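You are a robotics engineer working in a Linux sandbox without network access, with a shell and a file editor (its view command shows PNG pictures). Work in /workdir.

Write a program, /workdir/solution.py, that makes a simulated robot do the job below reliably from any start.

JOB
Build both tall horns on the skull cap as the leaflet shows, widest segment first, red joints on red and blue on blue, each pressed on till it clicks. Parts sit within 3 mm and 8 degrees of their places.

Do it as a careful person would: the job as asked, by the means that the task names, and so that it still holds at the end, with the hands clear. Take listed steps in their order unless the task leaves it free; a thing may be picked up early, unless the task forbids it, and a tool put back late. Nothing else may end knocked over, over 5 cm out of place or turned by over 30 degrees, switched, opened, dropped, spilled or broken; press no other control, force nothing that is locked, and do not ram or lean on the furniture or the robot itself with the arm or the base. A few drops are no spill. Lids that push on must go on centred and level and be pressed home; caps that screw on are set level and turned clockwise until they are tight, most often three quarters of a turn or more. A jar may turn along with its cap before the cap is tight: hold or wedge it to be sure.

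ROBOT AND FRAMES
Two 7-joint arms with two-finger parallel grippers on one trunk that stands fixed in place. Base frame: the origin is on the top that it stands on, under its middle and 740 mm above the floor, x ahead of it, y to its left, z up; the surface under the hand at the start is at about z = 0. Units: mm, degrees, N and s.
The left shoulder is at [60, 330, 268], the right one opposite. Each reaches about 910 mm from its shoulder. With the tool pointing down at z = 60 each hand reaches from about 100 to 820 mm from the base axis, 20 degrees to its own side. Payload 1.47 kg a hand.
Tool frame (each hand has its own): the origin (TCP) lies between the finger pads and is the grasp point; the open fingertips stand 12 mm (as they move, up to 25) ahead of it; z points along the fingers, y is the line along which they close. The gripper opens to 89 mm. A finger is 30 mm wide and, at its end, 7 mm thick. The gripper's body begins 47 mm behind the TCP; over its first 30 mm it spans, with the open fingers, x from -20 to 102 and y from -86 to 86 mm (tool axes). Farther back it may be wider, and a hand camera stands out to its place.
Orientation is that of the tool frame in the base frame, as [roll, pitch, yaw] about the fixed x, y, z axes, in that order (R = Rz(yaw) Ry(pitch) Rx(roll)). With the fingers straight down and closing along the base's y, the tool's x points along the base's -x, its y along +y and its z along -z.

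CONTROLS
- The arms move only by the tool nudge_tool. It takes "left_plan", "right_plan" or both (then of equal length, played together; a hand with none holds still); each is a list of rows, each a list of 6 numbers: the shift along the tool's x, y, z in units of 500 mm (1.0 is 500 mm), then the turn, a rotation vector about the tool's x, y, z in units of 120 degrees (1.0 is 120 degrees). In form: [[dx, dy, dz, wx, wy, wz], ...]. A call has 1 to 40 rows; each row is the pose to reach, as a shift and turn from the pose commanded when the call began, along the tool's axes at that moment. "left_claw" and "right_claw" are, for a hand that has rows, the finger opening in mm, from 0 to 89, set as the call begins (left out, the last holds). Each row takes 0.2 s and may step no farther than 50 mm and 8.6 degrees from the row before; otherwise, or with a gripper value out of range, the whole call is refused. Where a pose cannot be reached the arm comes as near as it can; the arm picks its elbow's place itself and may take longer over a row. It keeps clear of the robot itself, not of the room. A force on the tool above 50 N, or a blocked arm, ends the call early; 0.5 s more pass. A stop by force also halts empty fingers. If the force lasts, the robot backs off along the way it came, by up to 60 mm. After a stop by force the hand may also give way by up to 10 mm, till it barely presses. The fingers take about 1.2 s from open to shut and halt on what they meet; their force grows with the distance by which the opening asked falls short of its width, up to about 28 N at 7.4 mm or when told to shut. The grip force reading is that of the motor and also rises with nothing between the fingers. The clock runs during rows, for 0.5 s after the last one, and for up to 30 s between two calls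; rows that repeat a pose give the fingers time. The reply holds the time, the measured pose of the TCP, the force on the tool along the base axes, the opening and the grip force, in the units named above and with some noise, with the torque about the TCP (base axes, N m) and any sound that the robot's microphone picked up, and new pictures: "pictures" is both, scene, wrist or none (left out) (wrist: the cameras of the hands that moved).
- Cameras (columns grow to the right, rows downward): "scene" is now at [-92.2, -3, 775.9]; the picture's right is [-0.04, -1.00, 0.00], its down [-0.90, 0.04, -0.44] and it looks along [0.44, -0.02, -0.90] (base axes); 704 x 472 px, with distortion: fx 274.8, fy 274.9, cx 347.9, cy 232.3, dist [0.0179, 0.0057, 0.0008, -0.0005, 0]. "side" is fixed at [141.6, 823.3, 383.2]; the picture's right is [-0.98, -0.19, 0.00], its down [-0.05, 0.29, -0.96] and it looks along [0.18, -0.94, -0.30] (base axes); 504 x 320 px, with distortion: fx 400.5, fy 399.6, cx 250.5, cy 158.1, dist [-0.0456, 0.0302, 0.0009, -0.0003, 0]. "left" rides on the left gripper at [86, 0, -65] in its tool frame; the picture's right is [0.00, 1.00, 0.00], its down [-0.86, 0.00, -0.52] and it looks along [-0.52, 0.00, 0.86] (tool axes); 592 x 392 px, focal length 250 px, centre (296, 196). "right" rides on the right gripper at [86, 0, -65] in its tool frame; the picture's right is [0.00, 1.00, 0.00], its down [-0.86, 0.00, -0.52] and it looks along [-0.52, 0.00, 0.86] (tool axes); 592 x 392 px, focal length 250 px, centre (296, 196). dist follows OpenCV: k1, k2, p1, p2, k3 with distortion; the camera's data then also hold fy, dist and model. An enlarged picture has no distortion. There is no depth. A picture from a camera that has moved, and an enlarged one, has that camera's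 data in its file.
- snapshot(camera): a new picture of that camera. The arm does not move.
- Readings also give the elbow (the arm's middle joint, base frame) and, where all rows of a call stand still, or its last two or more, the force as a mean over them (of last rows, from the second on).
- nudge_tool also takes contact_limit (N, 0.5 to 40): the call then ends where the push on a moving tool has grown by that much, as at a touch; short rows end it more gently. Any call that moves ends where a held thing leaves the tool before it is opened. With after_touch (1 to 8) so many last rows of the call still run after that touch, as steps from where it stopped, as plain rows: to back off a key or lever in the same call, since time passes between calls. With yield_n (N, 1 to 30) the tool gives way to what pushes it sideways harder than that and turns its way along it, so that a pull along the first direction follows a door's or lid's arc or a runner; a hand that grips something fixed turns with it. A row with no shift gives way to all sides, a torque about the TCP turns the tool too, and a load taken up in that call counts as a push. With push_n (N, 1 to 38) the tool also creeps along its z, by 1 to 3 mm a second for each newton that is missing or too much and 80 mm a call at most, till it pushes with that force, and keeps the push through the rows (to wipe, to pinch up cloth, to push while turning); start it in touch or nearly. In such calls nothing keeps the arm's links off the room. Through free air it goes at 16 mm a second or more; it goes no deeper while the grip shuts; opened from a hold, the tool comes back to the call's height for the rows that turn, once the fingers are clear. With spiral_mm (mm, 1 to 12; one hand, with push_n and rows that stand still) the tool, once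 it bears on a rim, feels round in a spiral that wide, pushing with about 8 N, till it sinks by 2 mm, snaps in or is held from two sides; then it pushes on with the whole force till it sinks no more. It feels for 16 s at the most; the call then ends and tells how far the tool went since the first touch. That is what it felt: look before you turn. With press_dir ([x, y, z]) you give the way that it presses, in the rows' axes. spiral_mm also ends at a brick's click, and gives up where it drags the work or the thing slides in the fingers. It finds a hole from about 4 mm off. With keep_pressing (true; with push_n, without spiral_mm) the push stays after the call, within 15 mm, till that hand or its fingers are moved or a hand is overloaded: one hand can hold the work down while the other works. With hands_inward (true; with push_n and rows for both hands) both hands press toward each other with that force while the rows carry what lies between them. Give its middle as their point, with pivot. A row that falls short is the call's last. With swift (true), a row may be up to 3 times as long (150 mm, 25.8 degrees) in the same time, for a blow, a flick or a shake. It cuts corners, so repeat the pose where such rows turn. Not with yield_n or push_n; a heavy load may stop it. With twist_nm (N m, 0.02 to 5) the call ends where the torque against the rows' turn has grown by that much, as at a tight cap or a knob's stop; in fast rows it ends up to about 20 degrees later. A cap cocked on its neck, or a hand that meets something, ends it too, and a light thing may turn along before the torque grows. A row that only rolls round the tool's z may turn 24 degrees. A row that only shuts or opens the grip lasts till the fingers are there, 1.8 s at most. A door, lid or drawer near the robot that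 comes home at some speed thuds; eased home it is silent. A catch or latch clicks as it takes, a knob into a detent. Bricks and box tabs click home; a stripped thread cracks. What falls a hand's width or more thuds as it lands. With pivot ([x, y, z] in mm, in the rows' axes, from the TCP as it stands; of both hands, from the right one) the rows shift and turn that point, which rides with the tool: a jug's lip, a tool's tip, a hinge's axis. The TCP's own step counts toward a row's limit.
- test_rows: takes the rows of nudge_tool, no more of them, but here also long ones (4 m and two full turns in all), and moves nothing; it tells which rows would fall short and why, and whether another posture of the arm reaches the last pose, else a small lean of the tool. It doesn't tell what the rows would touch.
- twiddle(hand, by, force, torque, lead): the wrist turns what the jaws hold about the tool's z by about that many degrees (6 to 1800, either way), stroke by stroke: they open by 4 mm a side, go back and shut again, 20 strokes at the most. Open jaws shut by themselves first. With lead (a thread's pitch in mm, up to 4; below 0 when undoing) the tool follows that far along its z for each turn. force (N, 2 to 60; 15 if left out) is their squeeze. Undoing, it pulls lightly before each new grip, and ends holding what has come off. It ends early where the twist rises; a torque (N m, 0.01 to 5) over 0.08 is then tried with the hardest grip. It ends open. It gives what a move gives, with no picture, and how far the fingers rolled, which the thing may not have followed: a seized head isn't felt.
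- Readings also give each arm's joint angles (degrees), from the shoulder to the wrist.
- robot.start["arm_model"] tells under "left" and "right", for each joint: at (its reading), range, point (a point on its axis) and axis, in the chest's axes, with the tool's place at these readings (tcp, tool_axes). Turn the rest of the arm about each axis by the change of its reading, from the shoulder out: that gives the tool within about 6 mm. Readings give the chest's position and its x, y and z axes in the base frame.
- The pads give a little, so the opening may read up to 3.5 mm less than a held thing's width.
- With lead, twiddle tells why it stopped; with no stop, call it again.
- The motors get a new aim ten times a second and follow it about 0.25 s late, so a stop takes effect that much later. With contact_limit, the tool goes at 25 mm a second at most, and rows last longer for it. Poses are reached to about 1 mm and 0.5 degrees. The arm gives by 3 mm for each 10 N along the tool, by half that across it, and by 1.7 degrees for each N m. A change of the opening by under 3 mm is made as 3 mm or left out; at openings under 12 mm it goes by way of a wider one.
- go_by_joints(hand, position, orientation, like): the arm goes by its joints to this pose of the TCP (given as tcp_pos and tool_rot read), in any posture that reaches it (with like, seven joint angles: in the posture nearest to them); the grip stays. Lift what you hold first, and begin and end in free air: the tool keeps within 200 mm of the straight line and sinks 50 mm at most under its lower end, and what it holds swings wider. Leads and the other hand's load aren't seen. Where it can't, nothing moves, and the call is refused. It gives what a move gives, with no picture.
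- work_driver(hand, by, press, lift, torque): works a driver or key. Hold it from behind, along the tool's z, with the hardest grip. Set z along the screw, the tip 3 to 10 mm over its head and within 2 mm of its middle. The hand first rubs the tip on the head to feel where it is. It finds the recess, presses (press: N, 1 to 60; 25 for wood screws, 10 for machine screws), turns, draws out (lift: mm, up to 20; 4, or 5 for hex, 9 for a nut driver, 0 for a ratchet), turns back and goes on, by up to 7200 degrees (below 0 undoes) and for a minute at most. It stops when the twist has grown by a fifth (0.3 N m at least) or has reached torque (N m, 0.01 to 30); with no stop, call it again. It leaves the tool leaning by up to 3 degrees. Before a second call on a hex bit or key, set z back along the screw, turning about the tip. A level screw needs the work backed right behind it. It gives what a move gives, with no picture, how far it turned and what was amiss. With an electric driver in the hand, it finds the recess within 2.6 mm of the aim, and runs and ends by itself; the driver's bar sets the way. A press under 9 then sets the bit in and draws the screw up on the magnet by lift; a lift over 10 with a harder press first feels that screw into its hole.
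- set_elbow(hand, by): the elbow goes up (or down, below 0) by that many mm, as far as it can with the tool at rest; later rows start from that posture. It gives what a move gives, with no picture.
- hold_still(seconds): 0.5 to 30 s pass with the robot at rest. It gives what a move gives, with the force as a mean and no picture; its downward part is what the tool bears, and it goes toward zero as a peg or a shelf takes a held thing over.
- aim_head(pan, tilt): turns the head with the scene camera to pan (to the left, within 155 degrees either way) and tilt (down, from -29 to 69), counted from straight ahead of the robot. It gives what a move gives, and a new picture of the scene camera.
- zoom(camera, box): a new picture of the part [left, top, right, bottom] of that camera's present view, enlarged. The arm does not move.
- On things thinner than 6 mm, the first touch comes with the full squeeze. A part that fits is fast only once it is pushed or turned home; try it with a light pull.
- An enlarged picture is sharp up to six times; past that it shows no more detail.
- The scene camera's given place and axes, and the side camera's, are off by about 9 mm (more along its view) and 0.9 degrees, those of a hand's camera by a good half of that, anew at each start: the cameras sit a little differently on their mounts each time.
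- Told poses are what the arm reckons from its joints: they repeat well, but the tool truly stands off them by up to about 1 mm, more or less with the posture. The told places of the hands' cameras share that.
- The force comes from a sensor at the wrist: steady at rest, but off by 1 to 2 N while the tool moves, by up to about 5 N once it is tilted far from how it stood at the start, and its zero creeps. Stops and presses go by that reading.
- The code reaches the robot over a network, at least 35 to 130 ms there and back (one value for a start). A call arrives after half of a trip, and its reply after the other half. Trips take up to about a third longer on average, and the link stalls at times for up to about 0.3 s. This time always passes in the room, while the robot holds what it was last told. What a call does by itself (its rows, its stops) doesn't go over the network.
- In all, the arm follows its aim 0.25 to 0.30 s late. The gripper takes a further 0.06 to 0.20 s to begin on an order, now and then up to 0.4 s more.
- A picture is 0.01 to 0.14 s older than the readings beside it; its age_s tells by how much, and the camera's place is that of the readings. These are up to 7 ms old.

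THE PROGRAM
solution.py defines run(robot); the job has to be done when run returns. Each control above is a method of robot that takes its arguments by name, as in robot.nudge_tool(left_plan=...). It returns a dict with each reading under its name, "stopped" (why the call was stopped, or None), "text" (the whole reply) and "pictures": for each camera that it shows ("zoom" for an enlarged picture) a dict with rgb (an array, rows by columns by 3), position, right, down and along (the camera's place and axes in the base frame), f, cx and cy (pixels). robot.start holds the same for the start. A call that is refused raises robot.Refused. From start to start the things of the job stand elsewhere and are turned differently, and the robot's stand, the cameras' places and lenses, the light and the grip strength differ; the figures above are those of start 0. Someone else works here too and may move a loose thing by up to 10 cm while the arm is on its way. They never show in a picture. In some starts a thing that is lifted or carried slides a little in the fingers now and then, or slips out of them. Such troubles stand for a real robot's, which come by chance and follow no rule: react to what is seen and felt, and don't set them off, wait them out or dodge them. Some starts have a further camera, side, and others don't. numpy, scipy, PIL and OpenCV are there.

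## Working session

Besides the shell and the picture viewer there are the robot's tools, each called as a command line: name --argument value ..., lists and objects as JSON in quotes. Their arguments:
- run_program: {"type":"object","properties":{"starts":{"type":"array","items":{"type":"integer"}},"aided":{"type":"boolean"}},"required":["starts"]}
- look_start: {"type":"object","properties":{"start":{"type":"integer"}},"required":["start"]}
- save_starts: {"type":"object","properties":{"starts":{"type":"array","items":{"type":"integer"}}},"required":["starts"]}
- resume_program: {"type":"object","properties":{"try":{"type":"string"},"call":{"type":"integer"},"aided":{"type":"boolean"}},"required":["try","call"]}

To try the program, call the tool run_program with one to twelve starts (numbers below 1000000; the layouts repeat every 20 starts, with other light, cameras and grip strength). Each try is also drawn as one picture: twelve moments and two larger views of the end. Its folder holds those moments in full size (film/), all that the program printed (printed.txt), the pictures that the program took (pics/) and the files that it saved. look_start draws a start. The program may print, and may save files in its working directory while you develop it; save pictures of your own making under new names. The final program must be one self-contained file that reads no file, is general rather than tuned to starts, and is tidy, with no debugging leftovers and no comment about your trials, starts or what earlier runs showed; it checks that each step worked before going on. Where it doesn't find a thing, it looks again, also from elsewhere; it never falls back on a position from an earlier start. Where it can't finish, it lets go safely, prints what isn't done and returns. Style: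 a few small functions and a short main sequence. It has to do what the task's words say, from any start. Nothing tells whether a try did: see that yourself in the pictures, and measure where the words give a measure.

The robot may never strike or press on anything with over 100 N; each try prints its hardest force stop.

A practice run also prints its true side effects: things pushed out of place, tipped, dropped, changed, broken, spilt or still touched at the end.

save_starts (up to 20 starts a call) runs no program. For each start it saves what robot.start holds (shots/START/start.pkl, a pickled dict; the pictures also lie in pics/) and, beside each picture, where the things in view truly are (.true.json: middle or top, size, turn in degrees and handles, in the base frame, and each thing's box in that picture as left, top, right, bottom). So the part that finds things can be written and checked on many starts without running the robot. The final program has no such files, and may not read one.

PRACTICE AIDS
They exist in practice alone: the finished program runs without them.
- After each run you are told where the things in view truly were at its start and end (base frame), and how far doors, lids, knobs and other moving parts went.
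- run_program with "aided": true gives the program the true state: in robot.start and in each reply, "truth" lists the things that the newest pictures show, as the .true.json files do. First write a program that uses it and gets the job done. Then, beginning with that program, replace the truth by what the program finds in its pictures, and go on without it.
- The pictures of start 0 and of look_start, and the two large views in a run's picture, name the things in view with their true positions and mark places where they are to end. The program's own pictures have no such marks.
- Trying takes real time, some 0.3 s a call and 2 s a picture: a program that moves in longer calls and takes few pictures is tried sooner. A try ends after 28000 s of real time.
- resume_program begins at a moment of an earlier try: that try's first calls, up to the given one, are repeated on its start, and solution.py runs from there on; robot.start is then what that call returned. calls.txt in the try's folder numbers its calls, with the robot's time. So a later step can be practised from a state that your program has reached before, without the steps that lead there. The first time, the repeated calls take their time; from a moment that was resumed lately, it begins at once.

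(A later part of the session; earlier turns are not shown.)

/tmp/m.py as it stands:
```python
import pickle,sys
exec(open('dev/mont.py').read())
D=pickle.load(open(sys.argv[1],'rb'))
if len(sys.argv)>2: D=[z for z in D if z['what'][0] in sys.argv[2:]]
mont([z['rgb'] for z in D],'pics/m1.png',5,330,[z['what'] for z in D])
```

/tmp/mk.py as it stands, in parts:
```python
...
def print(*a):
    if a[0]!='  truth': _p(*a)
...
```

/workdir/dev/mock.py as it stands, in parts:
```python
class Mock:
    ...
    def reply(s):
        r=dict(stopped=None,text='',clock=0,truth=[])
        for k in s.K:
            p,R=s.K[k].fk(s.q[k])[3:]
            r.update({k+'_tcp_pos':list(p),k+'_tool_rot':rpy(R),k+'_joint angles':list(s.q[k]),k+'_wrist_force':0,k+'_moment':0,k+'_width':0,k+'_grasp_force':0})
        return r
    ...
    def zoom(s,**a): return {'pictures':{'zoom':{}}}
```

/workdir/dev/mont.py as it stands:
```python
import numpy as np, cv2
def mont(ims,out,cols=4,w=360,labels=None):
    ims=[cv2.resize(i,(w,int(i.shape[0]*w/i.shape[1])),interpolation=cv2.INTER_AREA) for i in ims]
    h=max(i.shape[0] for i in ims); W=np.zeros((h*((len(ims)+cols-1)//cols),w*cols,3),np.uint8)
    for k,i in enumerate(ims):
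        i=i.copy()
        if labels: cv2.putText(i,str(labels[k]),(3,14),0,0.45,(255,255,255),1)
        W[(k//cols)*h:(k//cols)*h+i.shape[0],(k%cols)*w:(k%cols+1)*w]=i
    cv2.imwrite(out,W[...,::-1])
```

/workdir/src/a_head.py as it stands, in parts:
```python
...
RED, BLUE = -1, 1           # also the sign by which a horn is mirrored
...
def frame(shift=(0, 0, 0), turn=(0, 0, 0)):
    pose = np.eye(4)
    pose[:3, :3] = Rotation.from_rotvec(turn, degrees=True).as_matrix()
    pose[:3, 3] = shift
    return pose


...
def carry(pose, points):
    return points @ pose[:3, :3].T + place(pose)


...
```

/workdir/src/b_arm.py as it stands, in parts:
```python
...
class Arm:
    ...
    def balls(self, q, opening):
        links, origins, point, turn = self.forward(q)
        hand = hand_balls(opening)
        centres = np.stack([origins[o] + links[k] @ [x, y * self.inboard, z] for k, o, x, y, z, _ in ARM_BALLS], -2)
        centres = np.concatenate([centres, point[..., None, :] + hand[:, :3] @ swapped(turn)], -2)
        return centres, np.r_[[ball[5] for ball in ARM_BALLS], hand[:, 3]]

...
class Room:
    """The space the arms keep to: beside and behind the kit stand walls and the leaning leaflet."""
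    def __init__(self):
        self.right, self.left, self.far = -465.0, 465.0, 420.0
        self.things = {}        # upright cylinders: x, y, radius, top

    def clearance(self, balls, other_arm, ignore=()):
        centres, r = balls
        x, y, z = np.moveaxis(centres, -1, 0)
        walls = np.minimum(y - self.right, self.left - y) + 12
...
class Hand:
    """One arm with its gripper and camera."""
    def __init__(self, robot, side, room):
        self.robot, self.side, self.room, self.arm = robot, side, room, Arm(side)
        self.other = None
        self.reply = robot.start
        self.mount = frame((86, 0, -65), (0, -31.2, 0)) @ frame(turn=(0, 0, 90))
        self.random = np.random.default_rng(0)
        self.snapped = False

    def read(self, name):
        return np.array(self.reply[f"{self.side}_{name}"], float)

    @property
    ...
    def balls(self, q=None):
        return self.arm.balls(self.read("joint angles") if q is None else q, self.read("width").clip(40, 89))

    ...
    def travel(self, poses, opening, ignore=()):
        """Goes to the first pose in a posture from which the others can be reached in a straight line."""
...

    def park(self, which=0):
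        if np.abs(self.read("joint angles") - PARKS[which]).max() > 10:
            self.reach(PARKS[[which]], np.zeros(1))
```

View /workdir/start0/pics/000_scene.png

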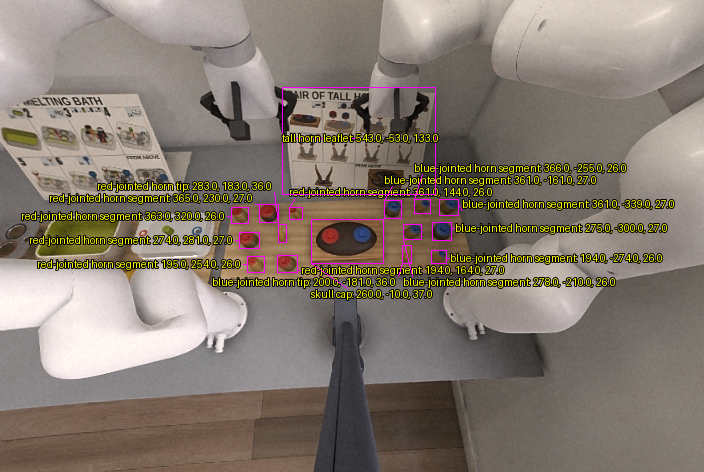

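```bash
cd /workdir && cat dev/lib.py; sed -n 15,34p dev/plan.py; sed -n 105,118p dev/plan.py; cat dev/e3.py; python3 -c "
import pickle
s=pickle.load(open('shots/0/start.pkl','rb'))
print(s.keys()); 
for k,v in s['pictures'].items(): print(k,{a:(b if a!='rgb' else b.shape) for a,b in v.items()})
"
```

```text
import numpy as np, cv2, json, pickle
from scipy.spatial.transform import Rotation as Rot
def rotm(rpy): return Rot.from_euler('xyz', rpy, degrees=True).as_matrix()
def unit(v):
    v=np.asarray(v,float); return v/np.linalg.norm(v)
class Arm:
    def __init__(s, robot, side):
        s.robot, s.side = robot, side
        s.last=robot.start
        s.p=np.array(robot.start[side+'_tcp_pos'],float); s.R=rotm(robot.start[side+'_tool_rot'])
    def sync(s):
        s.p=np.array(s.last[s.side+'_tcp_pos'],float); s.R=rotm(s.last[s.side+'_tool_rot'])
    def rows(s, poses, step=45, turn=8):
        out=[]; p0,R0=s.p,s.R
        for p,R in poses:
            p=np.array(p,float)
            w=Rot.from_matrix(R0.T@R).as_rotvec()
            n=max(1,int(np.ceil(max(np.linalg.norm(p-p0)/step,np.degrees(np.linalg.norm(w))/turn))))
            for i in range(1,n+1):
                out.append((p0+(p-p0)*i/n, R0@Rot.from_rotvec(w*i/n).as_matrix()))
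            p0,R0=p,R
        return out
    def enc(s, pts):
        return [list(map(float,np.r_[s.R.T@(p-s.p)/500, np.degrees(Rot.from_matrix(s.R.T@R).as_rotvec())/120])) for p,R in pts]
    def go(s, *poses, claw=None, step=45, turn=8, hold=0, **kw):
        pts=s.rows(poses,step,turn); pts+= [pts[-1]]*hold
        while pts:
            part,pts=pts[:40],pts[40:]
            a={s.side+'_plan':s.enc(part)}
            if claw is not None: a[s.side+'_claw']=claw
            k=dict(kw)
            if pts: k.pop('pictures',None)
            r=s.robot.nudge_tool(**a,**k); s.last=r
            s.p,s.R=part[-1]
            if r['stopped']:
                print('   stopped',r['stopped'][24:80]); s.sync(); break
        return r
def down(yaw=0):
    return Rot.from_euler('z',yaw,degrees=True).as_matrix()@np.diag([-1.,1,-1])
def save(name,pic):
    pickle.dump(pic,open(name+'.pkl','wb'))
    cv2.imwrite(name+'.png',pic['rgb'][...,::-1])
def project(pic,P):
    d=np.asarray(P,float)-pic['position']
    z=d@pic['along']
    return np.stack([pic['cx']+pic['f']*(d@pic['right'])/z, pic['cy']+pic['f']*(d@pic['down'])/z],-1)
CAM_P=np.array([86.,0,-65]); CAM_A=np.array([-0.5185,0,0.855])
def view(target,dist,R):
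    return np.array(target,float)-R@CAM_A*dist-R@CAM_P, R
def zoom_at(robot,side,pic,P,half):
    u,v=project(pic,P); h=half*pic['f']/((np.array(P)-pic['position'])@pic['along'])
    box=[int(max(0,u-h*1.5)),int(max(0,v-h)),int(min(592,u+h*1.5)),int(min(392,v+h))]
    return robot.zoom(camera=side,box=box)['pictures']['zoom']
class Room:
    def __init__(s,pts,start):
        pts=np.array(pts); s.far=pts[:,0].max()+52; s.things={}; s.y=[]
        for side,sg in (('right',-1),('left',1)):
            B,r=spheres(Kin(side),start[side+'_joint angles']); s.y.append(sg*max(465,(sg*pts[:,1]).max()+128,(sg*B[:,1]+r).max()-25))
    def clear(s,K,q,opening,other,skip=(),split=False):
        B,r=spheres(K,q,opening); x,y,z=np.moveaxis(B,-1,0)
        c=[np.minimum(y-s.y[0],s.y[1]-y)-r+12]
        c.append(np.maximum((s.far+0.5*z-x)/1.12,np.minimum(z-275,s.far+225-x))-r+8)
        c.append(np.hypot(y,x+0.14*z)-r-35)
        c.append(np.where(np.arange(len(r))>5,z-9-r+25,99))
        C=np.array([v for k,v in s.things.items() if k not in skip]).reshape(-1,4)
        if len(C):
            d=np.hypot(np.maximum(dist(B[...,9:,:2],C[:,:2])-C[:,2],0),np.maximum(z[...,9:,None]-C[:,3],0)).min(-1)
            c.append(d-r[9:]+10)
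        c=[v.min(-1) for v in c]
        c.append(apart(B[...,17:,:],r[17:],B[...,:9,:],r[:9])+10)
        if other is not None: c.append(apart(B,r,*other)-28)
        return np.array(c) if split else np.min(c,0)
def nearest(Q,q):
    def park(s,cs=0):
        P=np.array(PARKS,float); c=np.minimum(s.room.clear(s.K,P,s.opening,s.other.obstacle()),np.zeros(len(P))+cs+0.)
        extra=np.exp((20-c.clip(-20,40))/4)*100+30*np.arange(len(P))
        i=np.abs(P-s.q).max(1).argmin()
        if np.abs(P[i]-s.q).max()<8 and extra[i]<extra.min()+100: return True
        k=extra<extra.min()+100
        return s.reach(P[k],extra[k])
    def cam(s):
        p=np.array(s.last[s.side+'_tcp_pos']);R=rotm(s.last[s.side+'_tool_rot']); a=R@unit(CAM_A)
        return dict(position=p+R@CAM_P,along=a,right=R[:,1],down=np.cross(a,R[:,1]),f=249.6,cx=296,cy=196)
    def shot(s,P,half):
        z=zoom_at(s.robot,s.side,s.cam(),P,half); z['tcp']=s.last[s.side+'_tcp_pos']; z['rot']=s.last[s.side+'_tool_rot']; z['side']=s.side
        return z
def awkward(Q,c): return np.exp((26-c.clip(-20,40))/6)*30+np.minimum(np.abs(Q[:,4]),200-np.abs(Q[:,4])+120)
def run(robot):
    L,R=Hand(robot,'left'),Hand(robot,'right')
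    R.goj(R.p,R.R) if False else None
    R.park(); L.park()
    save('scene',robot.snapshot(camera='scene')['pictures']['scene'])
    parts=[t for t in robot.start['truth'] if 'jointed' in t['name']]
    cap=[t for t in robot.start['truth'] if 'cap' in t['name']][0]
    c=np.array([*cap['centre'][:2],54.])
    for H in (L,R):
        sg=H.K.sg; data=[]
        H.goj(c+[0,0,150],down(-90*sg))
        for yaw,pitch,roll,d in [(-90,0,0,170),(-90,0,0,260),(-90,-25,0,190),(-90,15,0,190),(-135,0,0,190),(180,0,0,170),(180,0,20,190),(180,0,-20,190),(135,0,0,190),(90,0,0,170),(-45,0,0,190),(0,0,0,170)]:
            if H.goj(*view(c,d,tilt(yaw*sg,pitch,roll))) is None: continue
            H.go((H.p,H.R))
            for k in (1,-1): z=H.shot(c+[0,48*k,0],36); z['what']=('cap',k); data.append(z)
        H.go((H.p+[0,0,60],H.R))
        for i,t in enumerate(parts):
            x,y,_=t['centre']; near=np.hypot(x-60,abs(y)-330)<260
            if (y*sg<0)==near: continue
            P=np.array([x,y,32.])
            for yaw in (-90,-180,90,0):
                p,Rm=view(P,175,down(yaw*sg))
                if H.options(p,Rm) is None: continue
                try:
                    H.goj(p+[0,0,70],Rm)
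                except robot.Refused as e: print('refused',i,yaw,e); continue
                H.go((p,Rm),hold=1)
                z=H.shot(P,42); z['what']=('part',i,t); data.append(z)
                H.go((p+[0,0,70],Rm))
        H.park()
        pickle.dump(data,open(H.side+'.pkl','wb'))
dict_keys(['stopped', 'text', 'clock', 'left_tcp_pos', 'left_tool_rot', 'left_wrist_force', 'left_moment', 'left_width', 'left_grasp_force', 'left_joint angles', 'left_elbow', 'right_tcp_pos', 'right_tool_rot', 'right_wrist_force', 'right_moment', 'right_width', 'right_grasp_force', 'right_joint angles', 'right_elbow', 'chest position', 'chest axes', 'head pan, tilt', 'pictures', 'arm_model'])
scene {'position': array([-92.2,  -3. , 775.9]), 'right': array([-0.0438, -0.999 ,  0.    ]), 'down': array([-0.8962,  0.0392, -0.442 ]), 'along': array([ 0.4416, -0.0193, -0.897 ]), 'f': 274.8, 'cx': 347.9, 'cy': 232.3, 'fy': 274.9, 'dist': array([ 0.0179,  0.0057,  0.0008, -0.0005,  0.    ]), 'model': 'radial', 'age_s': 0.044, 'rgb': (472, 704, 3)}
right {'position': array([ 360.3, -120.6,  341. ]), 'right': array([-4.0e-04,  1.0e+00,  1.5e-03]), 'down': array([ 8.555e-01, -4.000e-04,  5.179e-01]), 'along': array([ 0.5179,  0.0015, -0.8555]), 'f': 249.6, 'cx': 296.0, 'cy': 196.0, 'age_s': 0.023, 'rgb': (392, 592, 3)}
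left {'position': array([272.5, 156.4, 427.9]), 'right': array([ 2.1e-03,  1.0e+00, -9.0e-04]), 'down': array([ 0.8543, -0.0013,  0.5197]), 'along': array([ 0.5197, -0.0019, -0.8543]), 'f': 249.6, 'cx': 296.0, 'cy': 196.0, 'age_s': 0.022, 'rgb': (392, 592, 3)}
side {'position': array([141.6, 823.3, 383.2]), 'right': array([-0.9827, -0.1851,  0.    ]), 'down': array([-0.0547,  0.2904, -0.9553]), 'along': array([ 0.1768, -0.9388, -0.2955]), 'f': 400.5, 'cx': 250.5, 'cy': 158.1, 'fy': 399.6, 'dist': array([-0.0456,  0.0302,  0.0009, -0.0003,  0.    ]), 'model': 'radial', 'age_s': 0.025, 'rgb': (320, 504, 3)}
```

```bash
cd /workdir && python3 /tmp/m.py runs/014_start0/data.pkl 2>&1 | tail -1; python3 -c "
import pickle
for r in ('012','014','016','017','018'):
    try:
        D=pickle.load(open(f'runs/{r}_start0/data.pkl','rb')); print(r,[(z['what'],z['rgb'].shape[:2]) for z in D][:12],len(D))
    except Exception as e: print(r,e)
"
```

```text
012 [(('hover', 0), (392, 592)), (('near', 0), (392, 592)), (('between', 0), (392, 592)), (('held', 0), (392, 592)), (('target', 0), (392, 592)), (('held2', 0), (392, 592)), (('pressed', 0), (392, 592)), (('after', 0), (392, 592)), (('hover', 7), (392, 592)), (('near', 7), (392, 592)), (('between', 7), (392, 592)), (('held', 7), (392, 592))] 71
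014 [(('hover', 11), (392, 592)), (('near', 11), (392, 592)), (('between', 11), (392, 592)), (('held', 11), (392, 592)), (('target', 11), (392, 592)), (('held2', 11), (392, 592)), (('pressed', 11), (392, 592)), (('after', 11), (392, 592)), (('hover', 5), (392, 592)), (('near', 5), (392, 592)), (('between', 5), (392, 592)), (('held', 5), (392, 592))] 23
016 [(('hover', 6), (392, 592)), (('near', 6), (392, 592)), (('between', 6), (392, 592)), (('held', 6), (392, 592)), (('target', 6), (392, 592)), (('held2', 6), (392, 592)), (('pressed', 6), (392, 592))] 7
017 [(('horn', 1, 90, 15), (392, 592)), (('horn', 1, 90, 15), (392, 592)), (('horn', 1, 90, 15), (392, 592)), (('horn', 1, 45, 20), (392, 592)), (('horn', 1, 45, 20), (392, 592)), (('horn', 1, 45, 20), (392, 592)), (('horn', 1, 130, 25), (392, 592)), (('horn', 1, 130, 25), (392, 592)), (('horn', 1, 130, 25), (392, 592)), (('horn', 1, 165, 25), (392, 592)), (('horn', 1, 165, 25), (392, 592)), (('horn', 1, 165, 25), (392, 592))] 28
018 [Errno 2] No such file or directory: 'runs/018_start0/data.pkl'
```

View /workdir/pics/m1.png

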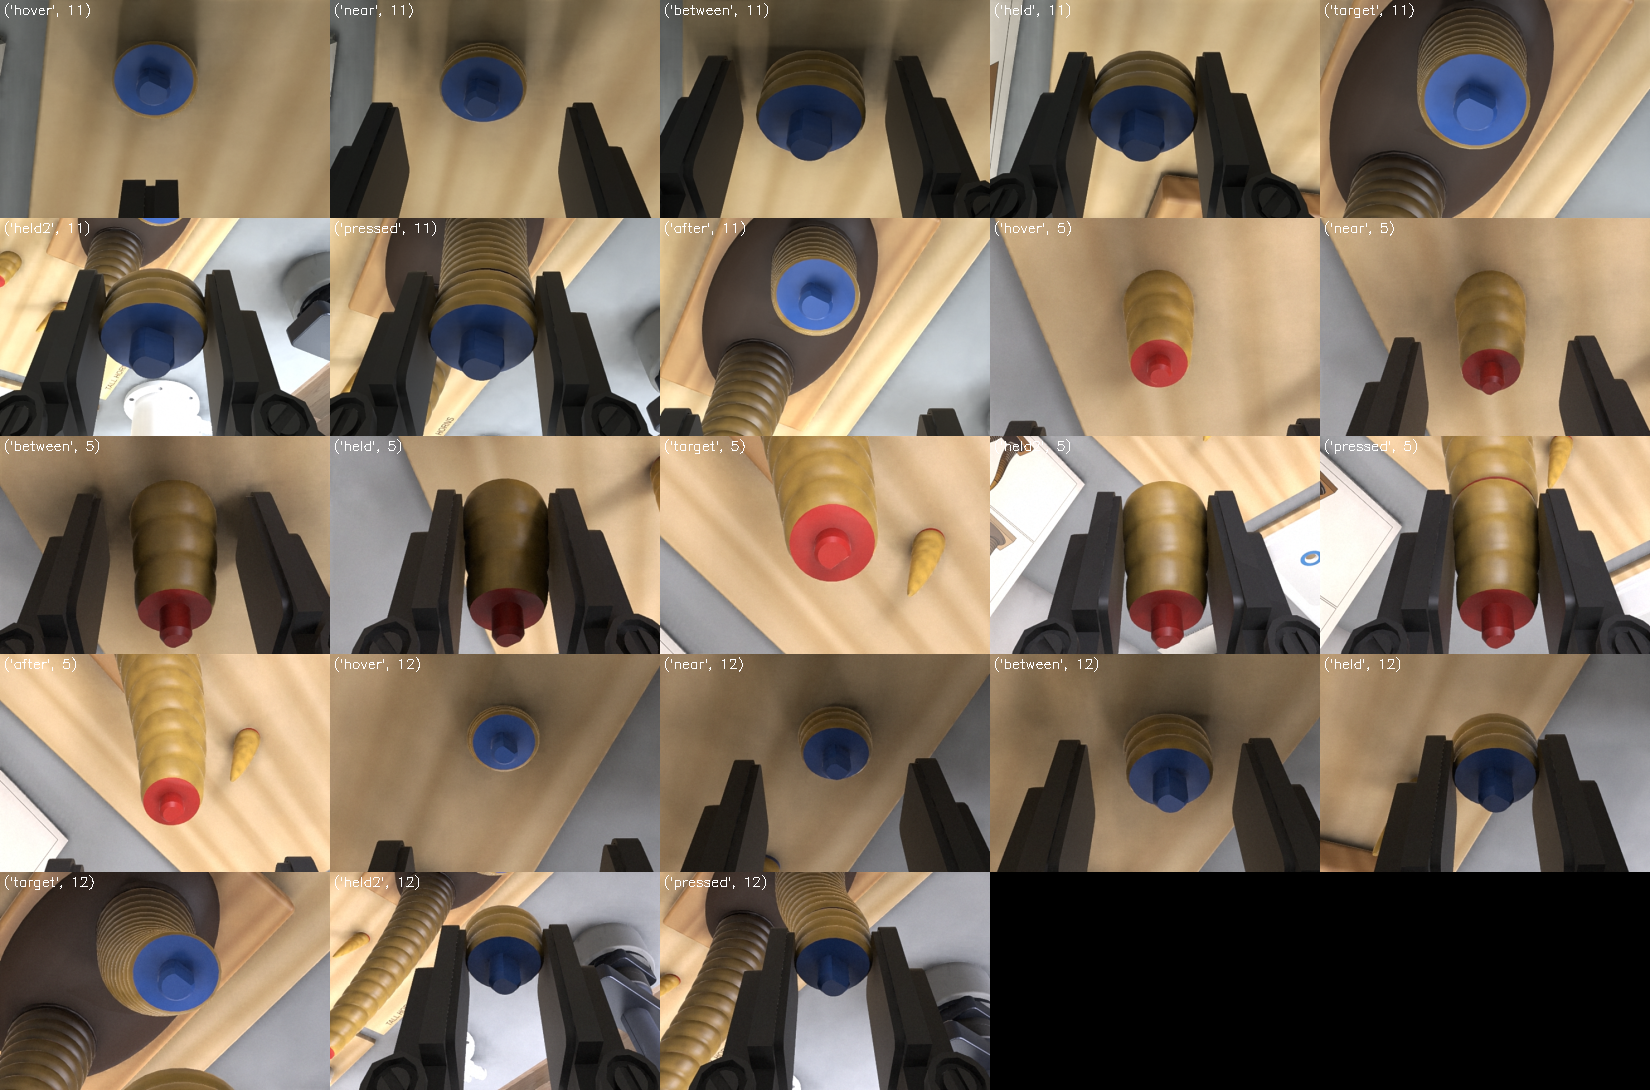

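```bash
cd /workdir && python3 - <<'E'
s=open('src/b_arm.py').read()
s=s.replace('''        self.things = {}        # upright cylinders: x, y, radius, top
''','''        self.things = {}        # upright cylinders: x, y, radius, top

    def widen(self, y, margin):
        self.right, self.left = min(self.right, np.min(y - margin)), max(self.left, np.max(y + margin))
''')
s=s.replace('''        self.snapped = False

    def read''','''        self.snapped = False
        centres, r = self.balls()
        room.widen(centres[:, 1], r - 25)

    def read''')
s=s.replace('''    def park(self, which=0):''','''    def look(self, point, half, tool=None):
        """An enlarged picture of a point's surroundings."""
        camera = (self.pose if tool is None else tool) @ self.mount
        x, y, z = carry(inv(camera), point)
        corners = np.array([x - 1.5 * half, y - half, x + 1.5 * half, y + half]) * 250 / z + [296, 196, 296, 196]
        box = corners.clip([0, 0, 60, 40], [532, 352, 592, 392]).astype(int).tolist()
        return Picture(self.robot.zoom(camera=self.side, box=box)["pictures"]["zoom"], camera)

    def park(self, which=0):''')
open('src/b_arm.py','w').write(s)
E
cat > src/c_vision.py <<'E'
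# ---------------------------------------------------------------- pictures

class Picture:
    """An enlarged picture and the pose of its camera (x right, y down, z along the view)."""

    def __init__(self, data, camera=None):
        self.data = data
        self.camera = camera
        if camera is None:
            self.camera = np.eye(4)
            self.camera[:3] = np.transpose([data[key] for key in ("right", "down", "along", "position")])
E
cat > dev/t1.py <<'E'
import pickle
def down(yaw,pitch=0,roll=0):
    return frame(turn=(0,0,yaw))@frame(turn=(0,180,0))@frame(turn=(0,pitch,0))@frame(turn=(roll,0,0))
def run(robot):
    room=Room(); R,L=Hand(robot,'right',room),Hand(robot,'left',room); L.other,R.other=R,L
    data=[]
    def keep(p,what,H=None):
        data.append(dict(p.data,camera=p.camera,what=what,tool=H and H.pose,side=H and H.side))
    R.park(); L.park()
    r=robot.aim_head(pan=0,tilt=64); sc=r['pictures']['scene']; keep(Picture(sc),('scene',))
    T=[t for t in r['truth'] if 'jointed' in t['name'] or t['name']=='skull cap']; print(len(T))
    cam=Picture(sc).camera
    for sg in (1,-1):
        P=carry(inv(cam),np.array([[x,y*sg,30] for x in (90,500) for y in (-20,480)]))
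        uv=P[:,:2]/P[:,2:]*sc['f']+[sc['cx'],sc['cy']]
        box=np.r_[uv.min(0),uv.max(0)].clip(0,[704,472,704,472]).astype(int).tolist(); print(box)
        keep(Picture(robot.zoom(camera='scene',box=box)['pictures']['zoom']),('tile',sg))
    pts=np.array([t['centre'] for t in T]); room.widen(pts[:,1],128); room.far=pts[:,0].max()+52
    room.things={i:(*t['centre'][:2],max(t['size'][:2])/2,t['foot_top_z'][1]) for i,t in enumerate(T) if 'jointed' in t['name']}
    c=np.r_[[t for t in T if t['name']=='skull cap'][0]['centre'][:2],55.]
    for H in (L,R):
        sg=-H.arm.inboard
        for yaw,pitch,roll,d in [(-90,0,0,260),(-90,20,0,180),(-90,-20,0,180),(-135,0,0,180),(180,0,0,170),(180,0,20,200),(135,0,0,180),(90,0,0,180)]:
            P=down(yaw*sg,pitch,roll); P[:3,3]=c-carry(P@H.mount,np.array([0,0,d]))
            try: H.travel([P],89)
            except Trouble as e: print(H.side,yaw,pitch,roll,e); continue
            for m in (RED,BLUE): keep(H.look(c+[0,-46*m,0],38),('cap',m,yaw,pitch,roll),H)
        for i,t in enumerate(T):
            x,y,_=t['centre']
            if 'jointed' not in t['name'] or y*sg<0 or not (max(t['size'][:2])>50 or 'tip' in t['name']): continue
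            for yaw in ((t['yaw']+180*(y>0)+180,) if 'tip' not in t['name'] else (-90*sg,180)):
                P=frame((x,y,117))@down(yaw)
                try: H.travel([P],89)
                except Trouble as e: print(H.side,i,yaw,e); continue
                keep(H.look(np.array([x,y,32]),42),('part',i),H)
        H.park()
    print(H.reply['clock'])
    pickle.dump((T,data),open('data.pkl','wb'))
E
cat src/a_head.py src/b_arm.py src/c_vision.py dev/t1.py > solution.py
```

```text
(no output)
```

run_program --starts '[1,7]' --aided true

```text
start 1: the program crashed; ended at 7 s after 6 calls; force stops 0; side effects: none; picture: runs/019_start1/film.png
truly, at the start (base frame, mm): red-jointed horn segment middle [365.0, 230.0, 27.0], turned -81.0 degrees; red-jointed horn segment middle [274.0, 281.0, 27.0], turned -62.0 degrees; red-jointed horn segment middle [194.0, 164.0, 27.0], turned -71.0 degrees; red-jointed horn segment middle [363.0, 320.0, 26.0], turned -109.0 degrees; red-jointed horn segment middle [195.0, 254.0, 26.0], turned -104.0 degrees; red-jointed horn segment middle [361.0, 144.0, 26.0], turned -64.0 degrees; red-jointed horn tip middle [283.0, 183.0, 36.0], turned -125.0 degrees; blue-jointed horn segment middle [275.0, -300.0, 27.0], turned -67.0 degrees; blue-jointed horn segment middle [361.0, -161.0, 27.0], turned -69.0 degrees; blue-jointed horn segment middle [361.0, -339.0, 27.0], turned -92.0 degrees; blue-jointed horn segment middle [278.0, -210.0, 26.0], turned -104.0 degrees; blue-jointed horn segment middle [366.0, -255.0, 26.0], turned -105.0 degrees; blue-jointed horn segment middle [194.0, -274.0, 26.0], turned -107.0 degrees; blue-jointed horn tip middle [200.0, -181.0, 36.0], turned -94.0 degrees;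 tall horn leaflet middle [544.0, -72.0, 133.0], turned -86.0 degrees; skull cap middle [260.0, -10.0, 37.0], turned -90.0 degrees
truly, at the end (base frame, mm): red-jointed horn segment middle [365.0, 230.0, 27.0], turned -81.0 degrees; red-jointed horn segment middle [274.0, 281.0, 27.0], turned -62.0 degrees; red-jointed horn segment middle [194.0, 164.0, 27.0], turned -71.0 degrees; red-jointed horn segment middle [363.0, 320.0, 26.0], turned -109.0 degrees; red-jointed horn segment middle [195.0, 254.0, 26.0], turned -104.0 degrees; red-jointed horn segment middle [361.0, 144.0, 26.0], turned -64.0 degrees; red-jointed horn tip middle [283.0, 183.0, 36.0], turned -125.0 degrees; blue-jointed horn segment middle [275.0, -300.0, 27.0], turned -67.0 degrees; blue-jointed horn segment middle [361.0, -161.0, 27.0], turned -69.0 degrees; blue-jointed horn segment middle [361.0, -339.0, 27.0], turned -92.0 degrees; blue-jointed horn segment middle [278.0, -210.0, 26.0], turned -104.0 degrees; blue-jointed horn segment middle [366.0, -255.0, 26.0], turned -105.0 degrees; blue-jointed horn segment middle [194.0, -274.0, 26.0], turned -107.0 degrees; blue-jointed horn tip middle [200.0, -181.0, 36.0], turned -94.0 degrees; bath lid middle [296.0, 500.0, 42.0], turned -90.0 degrees
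14
[143, 161, 356, 301]
[339, 161, 552, 301]
Traceback (most recent call last):
  File "solution.py", line 363, in run
    c=np.r_[[t for t in T if t['name']=='skull cap'][0]['centre'][:2],55.]
            ~~~~~~~~~~~~~~~~~~~~~~~~~~~~~~~~~~~~~~~~^^^
IndexError: list index out of range

start 7: the program crashed; ended at 10 s after 6 calls; force stops 0; side effects: none; picture: runs/019_start7/film.png
truly, at the start (base frame, mm): red-jointed horn segment middle [415.0, 130.0, 27.0], turned -81.0 degrees; red-jointed horn segment middle [324.0, 181.0, 27.0], turned -62.0 degrees; red-jointed horn segment middle [244.0, 64.0, 27.0], turned -71.0 degrees; red-jointed horn segment middle [413.0, 219.0, 26.0], turned -109.0 degrees; red-jointed horn segment middle [245.0, 154.0, 26.0], turned -104.0 degrees; red-jointed horn segment middle [411.0, 44.0, 26.0], turned -64.0 degrees; red-jointed horn tip middle [333.0, 83.0, 36.0], turned -125.0 degrees; blue-jointed horn segment middle [325.0, -400.0, 27.0], turned -68.0 degrees; blue-jointed horn segment middle [411.0, -261.0, 27.0], turned -69.0 degrees; blue-jointed horn segment middle [411.0, -439.0, 27.0], turned -92.0 degrees; blue-jointed horn segment middle [328.0, -310.0, 26.0], turned -104.0 degrees; blue-jointed horn segment middle [416.0, -355.0, 26.0], turned -106.0 degrees; blue-jointed horn segment middle [243.0, -374.0, 26.0], turned -107.0 degrees; blue-jointed horn tip middle [250.0, -281.0, 36.0], turned -94.0 degrees; skull cap middle [310.0, -110.0, 37.0], turned -90.0 degrees; tall horn leaflet middle [606.0, -103.0, 133.0], turned -93.0 degrees
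truly, at the end (base frame, mm): red-jointed horn segment middle [415.0, 130.0, 27.0], turned -81.0 degrees; red-jointed horn segment middle [324.0, 181.0, 27.0], turned -62.0 degrees; red-jointed horn segment middle [244.0, 64.0, 27.0], turned -71.0 degrees; red-jointed horn segment middle [413.0, 219.0, 26.0], turned -109.0 degrees; red-jointed horn segment middle [245.0, 154.0, 26.0], turned -104.0 degrees; red-jointed horn segment middle [411.0, 44.0, 26.0], turned -64.0 degrees; red-jointed horn tip middle [333.0, 83.0, 36.0], turned -125.0 degrees; blue-jointed horn segment middle [325.0, -400.0, 27.0], turned -68.0 degrees; blue-jointed horn segment middle [411.0, -261.0, 27.0], turned -69.0 degrees; blue-jointed horn segment middle [411.0, -439.0, 27.0], turned -92.0 degrees; blue-jointed horn segment middle [328.0, -310.0, 26.0], turned -104.0 degrees; blue-jointed horn segment middle [416.0, -355.0, 26.0], turned -106.0 degrees; blue-jointed horn segment middle [243.0, -374.0, 26.0], turned -107.0 degrees; blue-jointed horn tip middle [250.0, -281.0, 36.0], turned -94.0 degrees; bath lid middle [346.0, 400.0, 42.0], turned -90.0 degrees; white pellet cup middle [235.0, 410.0, 39.0], turned -90.0 degrees
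14
[129, 156, 357, 305]
[338, 156, 566, 305]
Traceback (most recent call last):
  File "solution.py", line 363, in run
    c=np.r_[[t for t in T if t['name']=='skull cap'][0]['centre'][:2],55.]
            ~~~~~~~~~~~~~~~~~~~~~~~~~~~~~~~~~~~~~~~~^^^
IndexError: list index out of range
```

```bash
cd /workdir && sed -i "s/T=\[t for t in r\['truth'\] if 'jointed' in t\['name'\] or t\['name'\]=='skull cap'\]/T=[t for t in r['truth'] if 'jointed' in t['name']]+[t for t in robot.start['truth'] if t['name']=='skull cap']/" dev/t1.py && cat src/a_head.py src/b_arm.py src/c_vision.py dev/t1.py > solution.py; ls runs/019_start7/pics; python3 - <<'E'
import cv2,glob
exec(open('/workdir/dev/mont.py').read())
f=sorted(glob.glob('/workdir/runs/019_start*/pics/*.png')); f=[x for x in f if '000_' not in x]; print(f)
mont([cv2.imread(x)[...,::-1] for x in f],'/workdir/pics/m1.png',3,600)
E
```

```text
000_left.json
000_left.png
000_right.json
000_right.png
000_scene.json
000_scene.png
000_side.json
000_side.png
005_scene.json
005_scene.png
006_zoom.json
006_zoom.png
007_zoom.json
007_zoom.png
['/workdir/runs/019_start1/pics/005_scene.png', '/workdir/runs/019_start1/pics/006_zoom.png', '/workdir/runs/019_start1/pics/007_zoom.png', '/workdir/runs/019_start7/pics/005_scene.png', '/workdir/runs/019_start7/pics/006_zoom.png', '/workdir/runs/019_start7/pics/007_zoom.png']
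```

View /workdir/pics/m1.png

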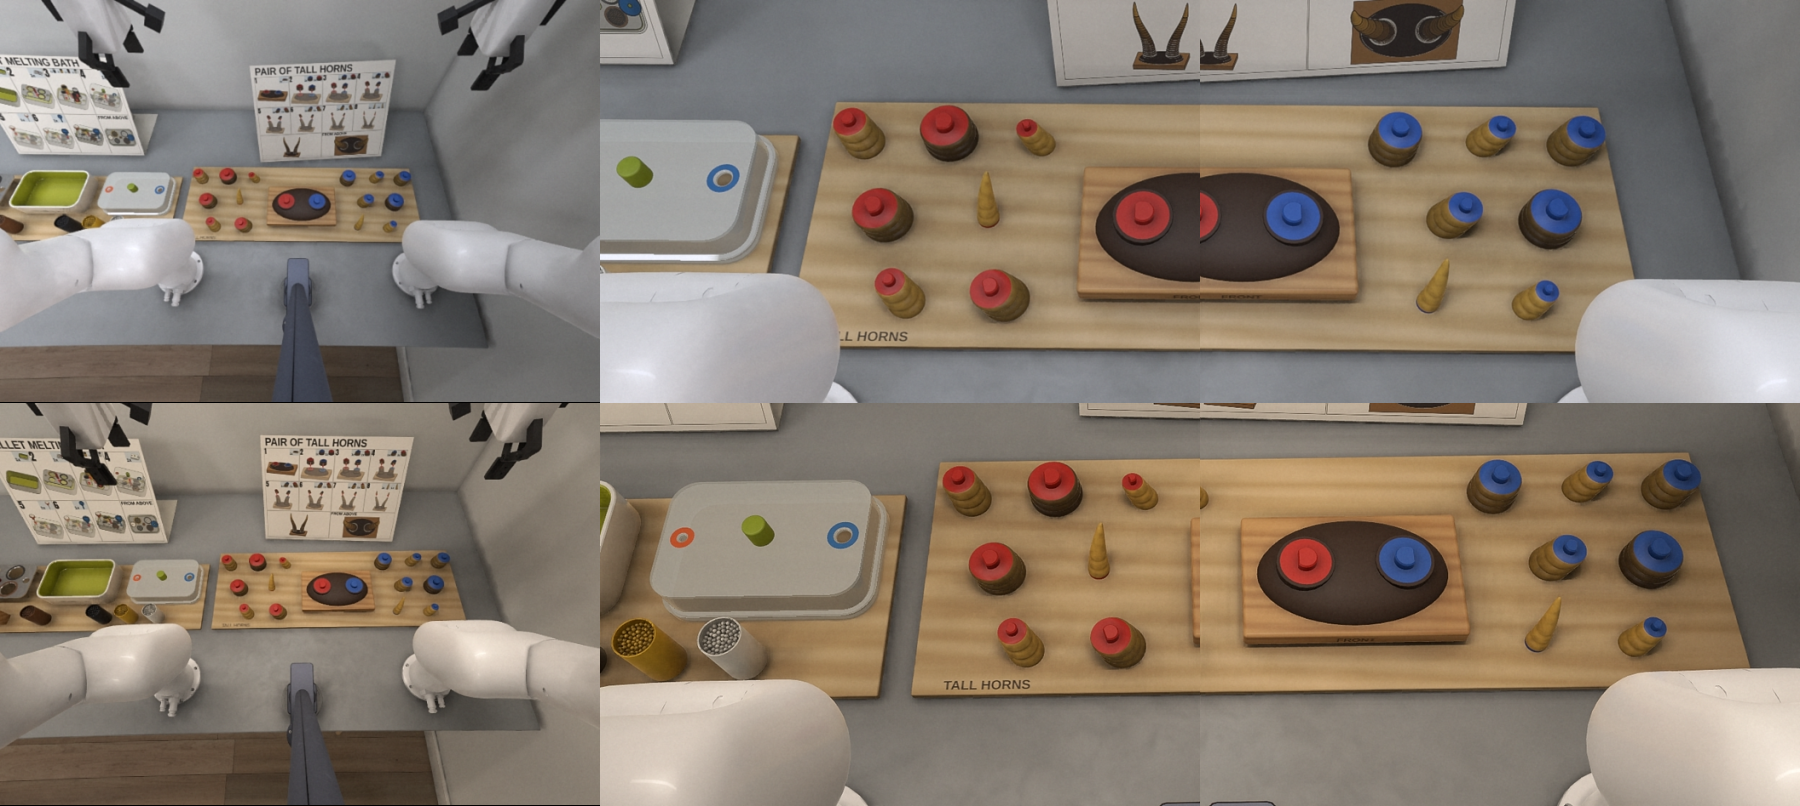

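```bash
cd /workdir && sed -i "s/for x in (90,500) for y in (-20,480)/for x in (90,500) for y in (-50,500)/" dev/t1.py && cat src/a_head.py src/b_arm.py src/c_vision.py dev/t1.py > solution.py
```

```text
(no output)
```

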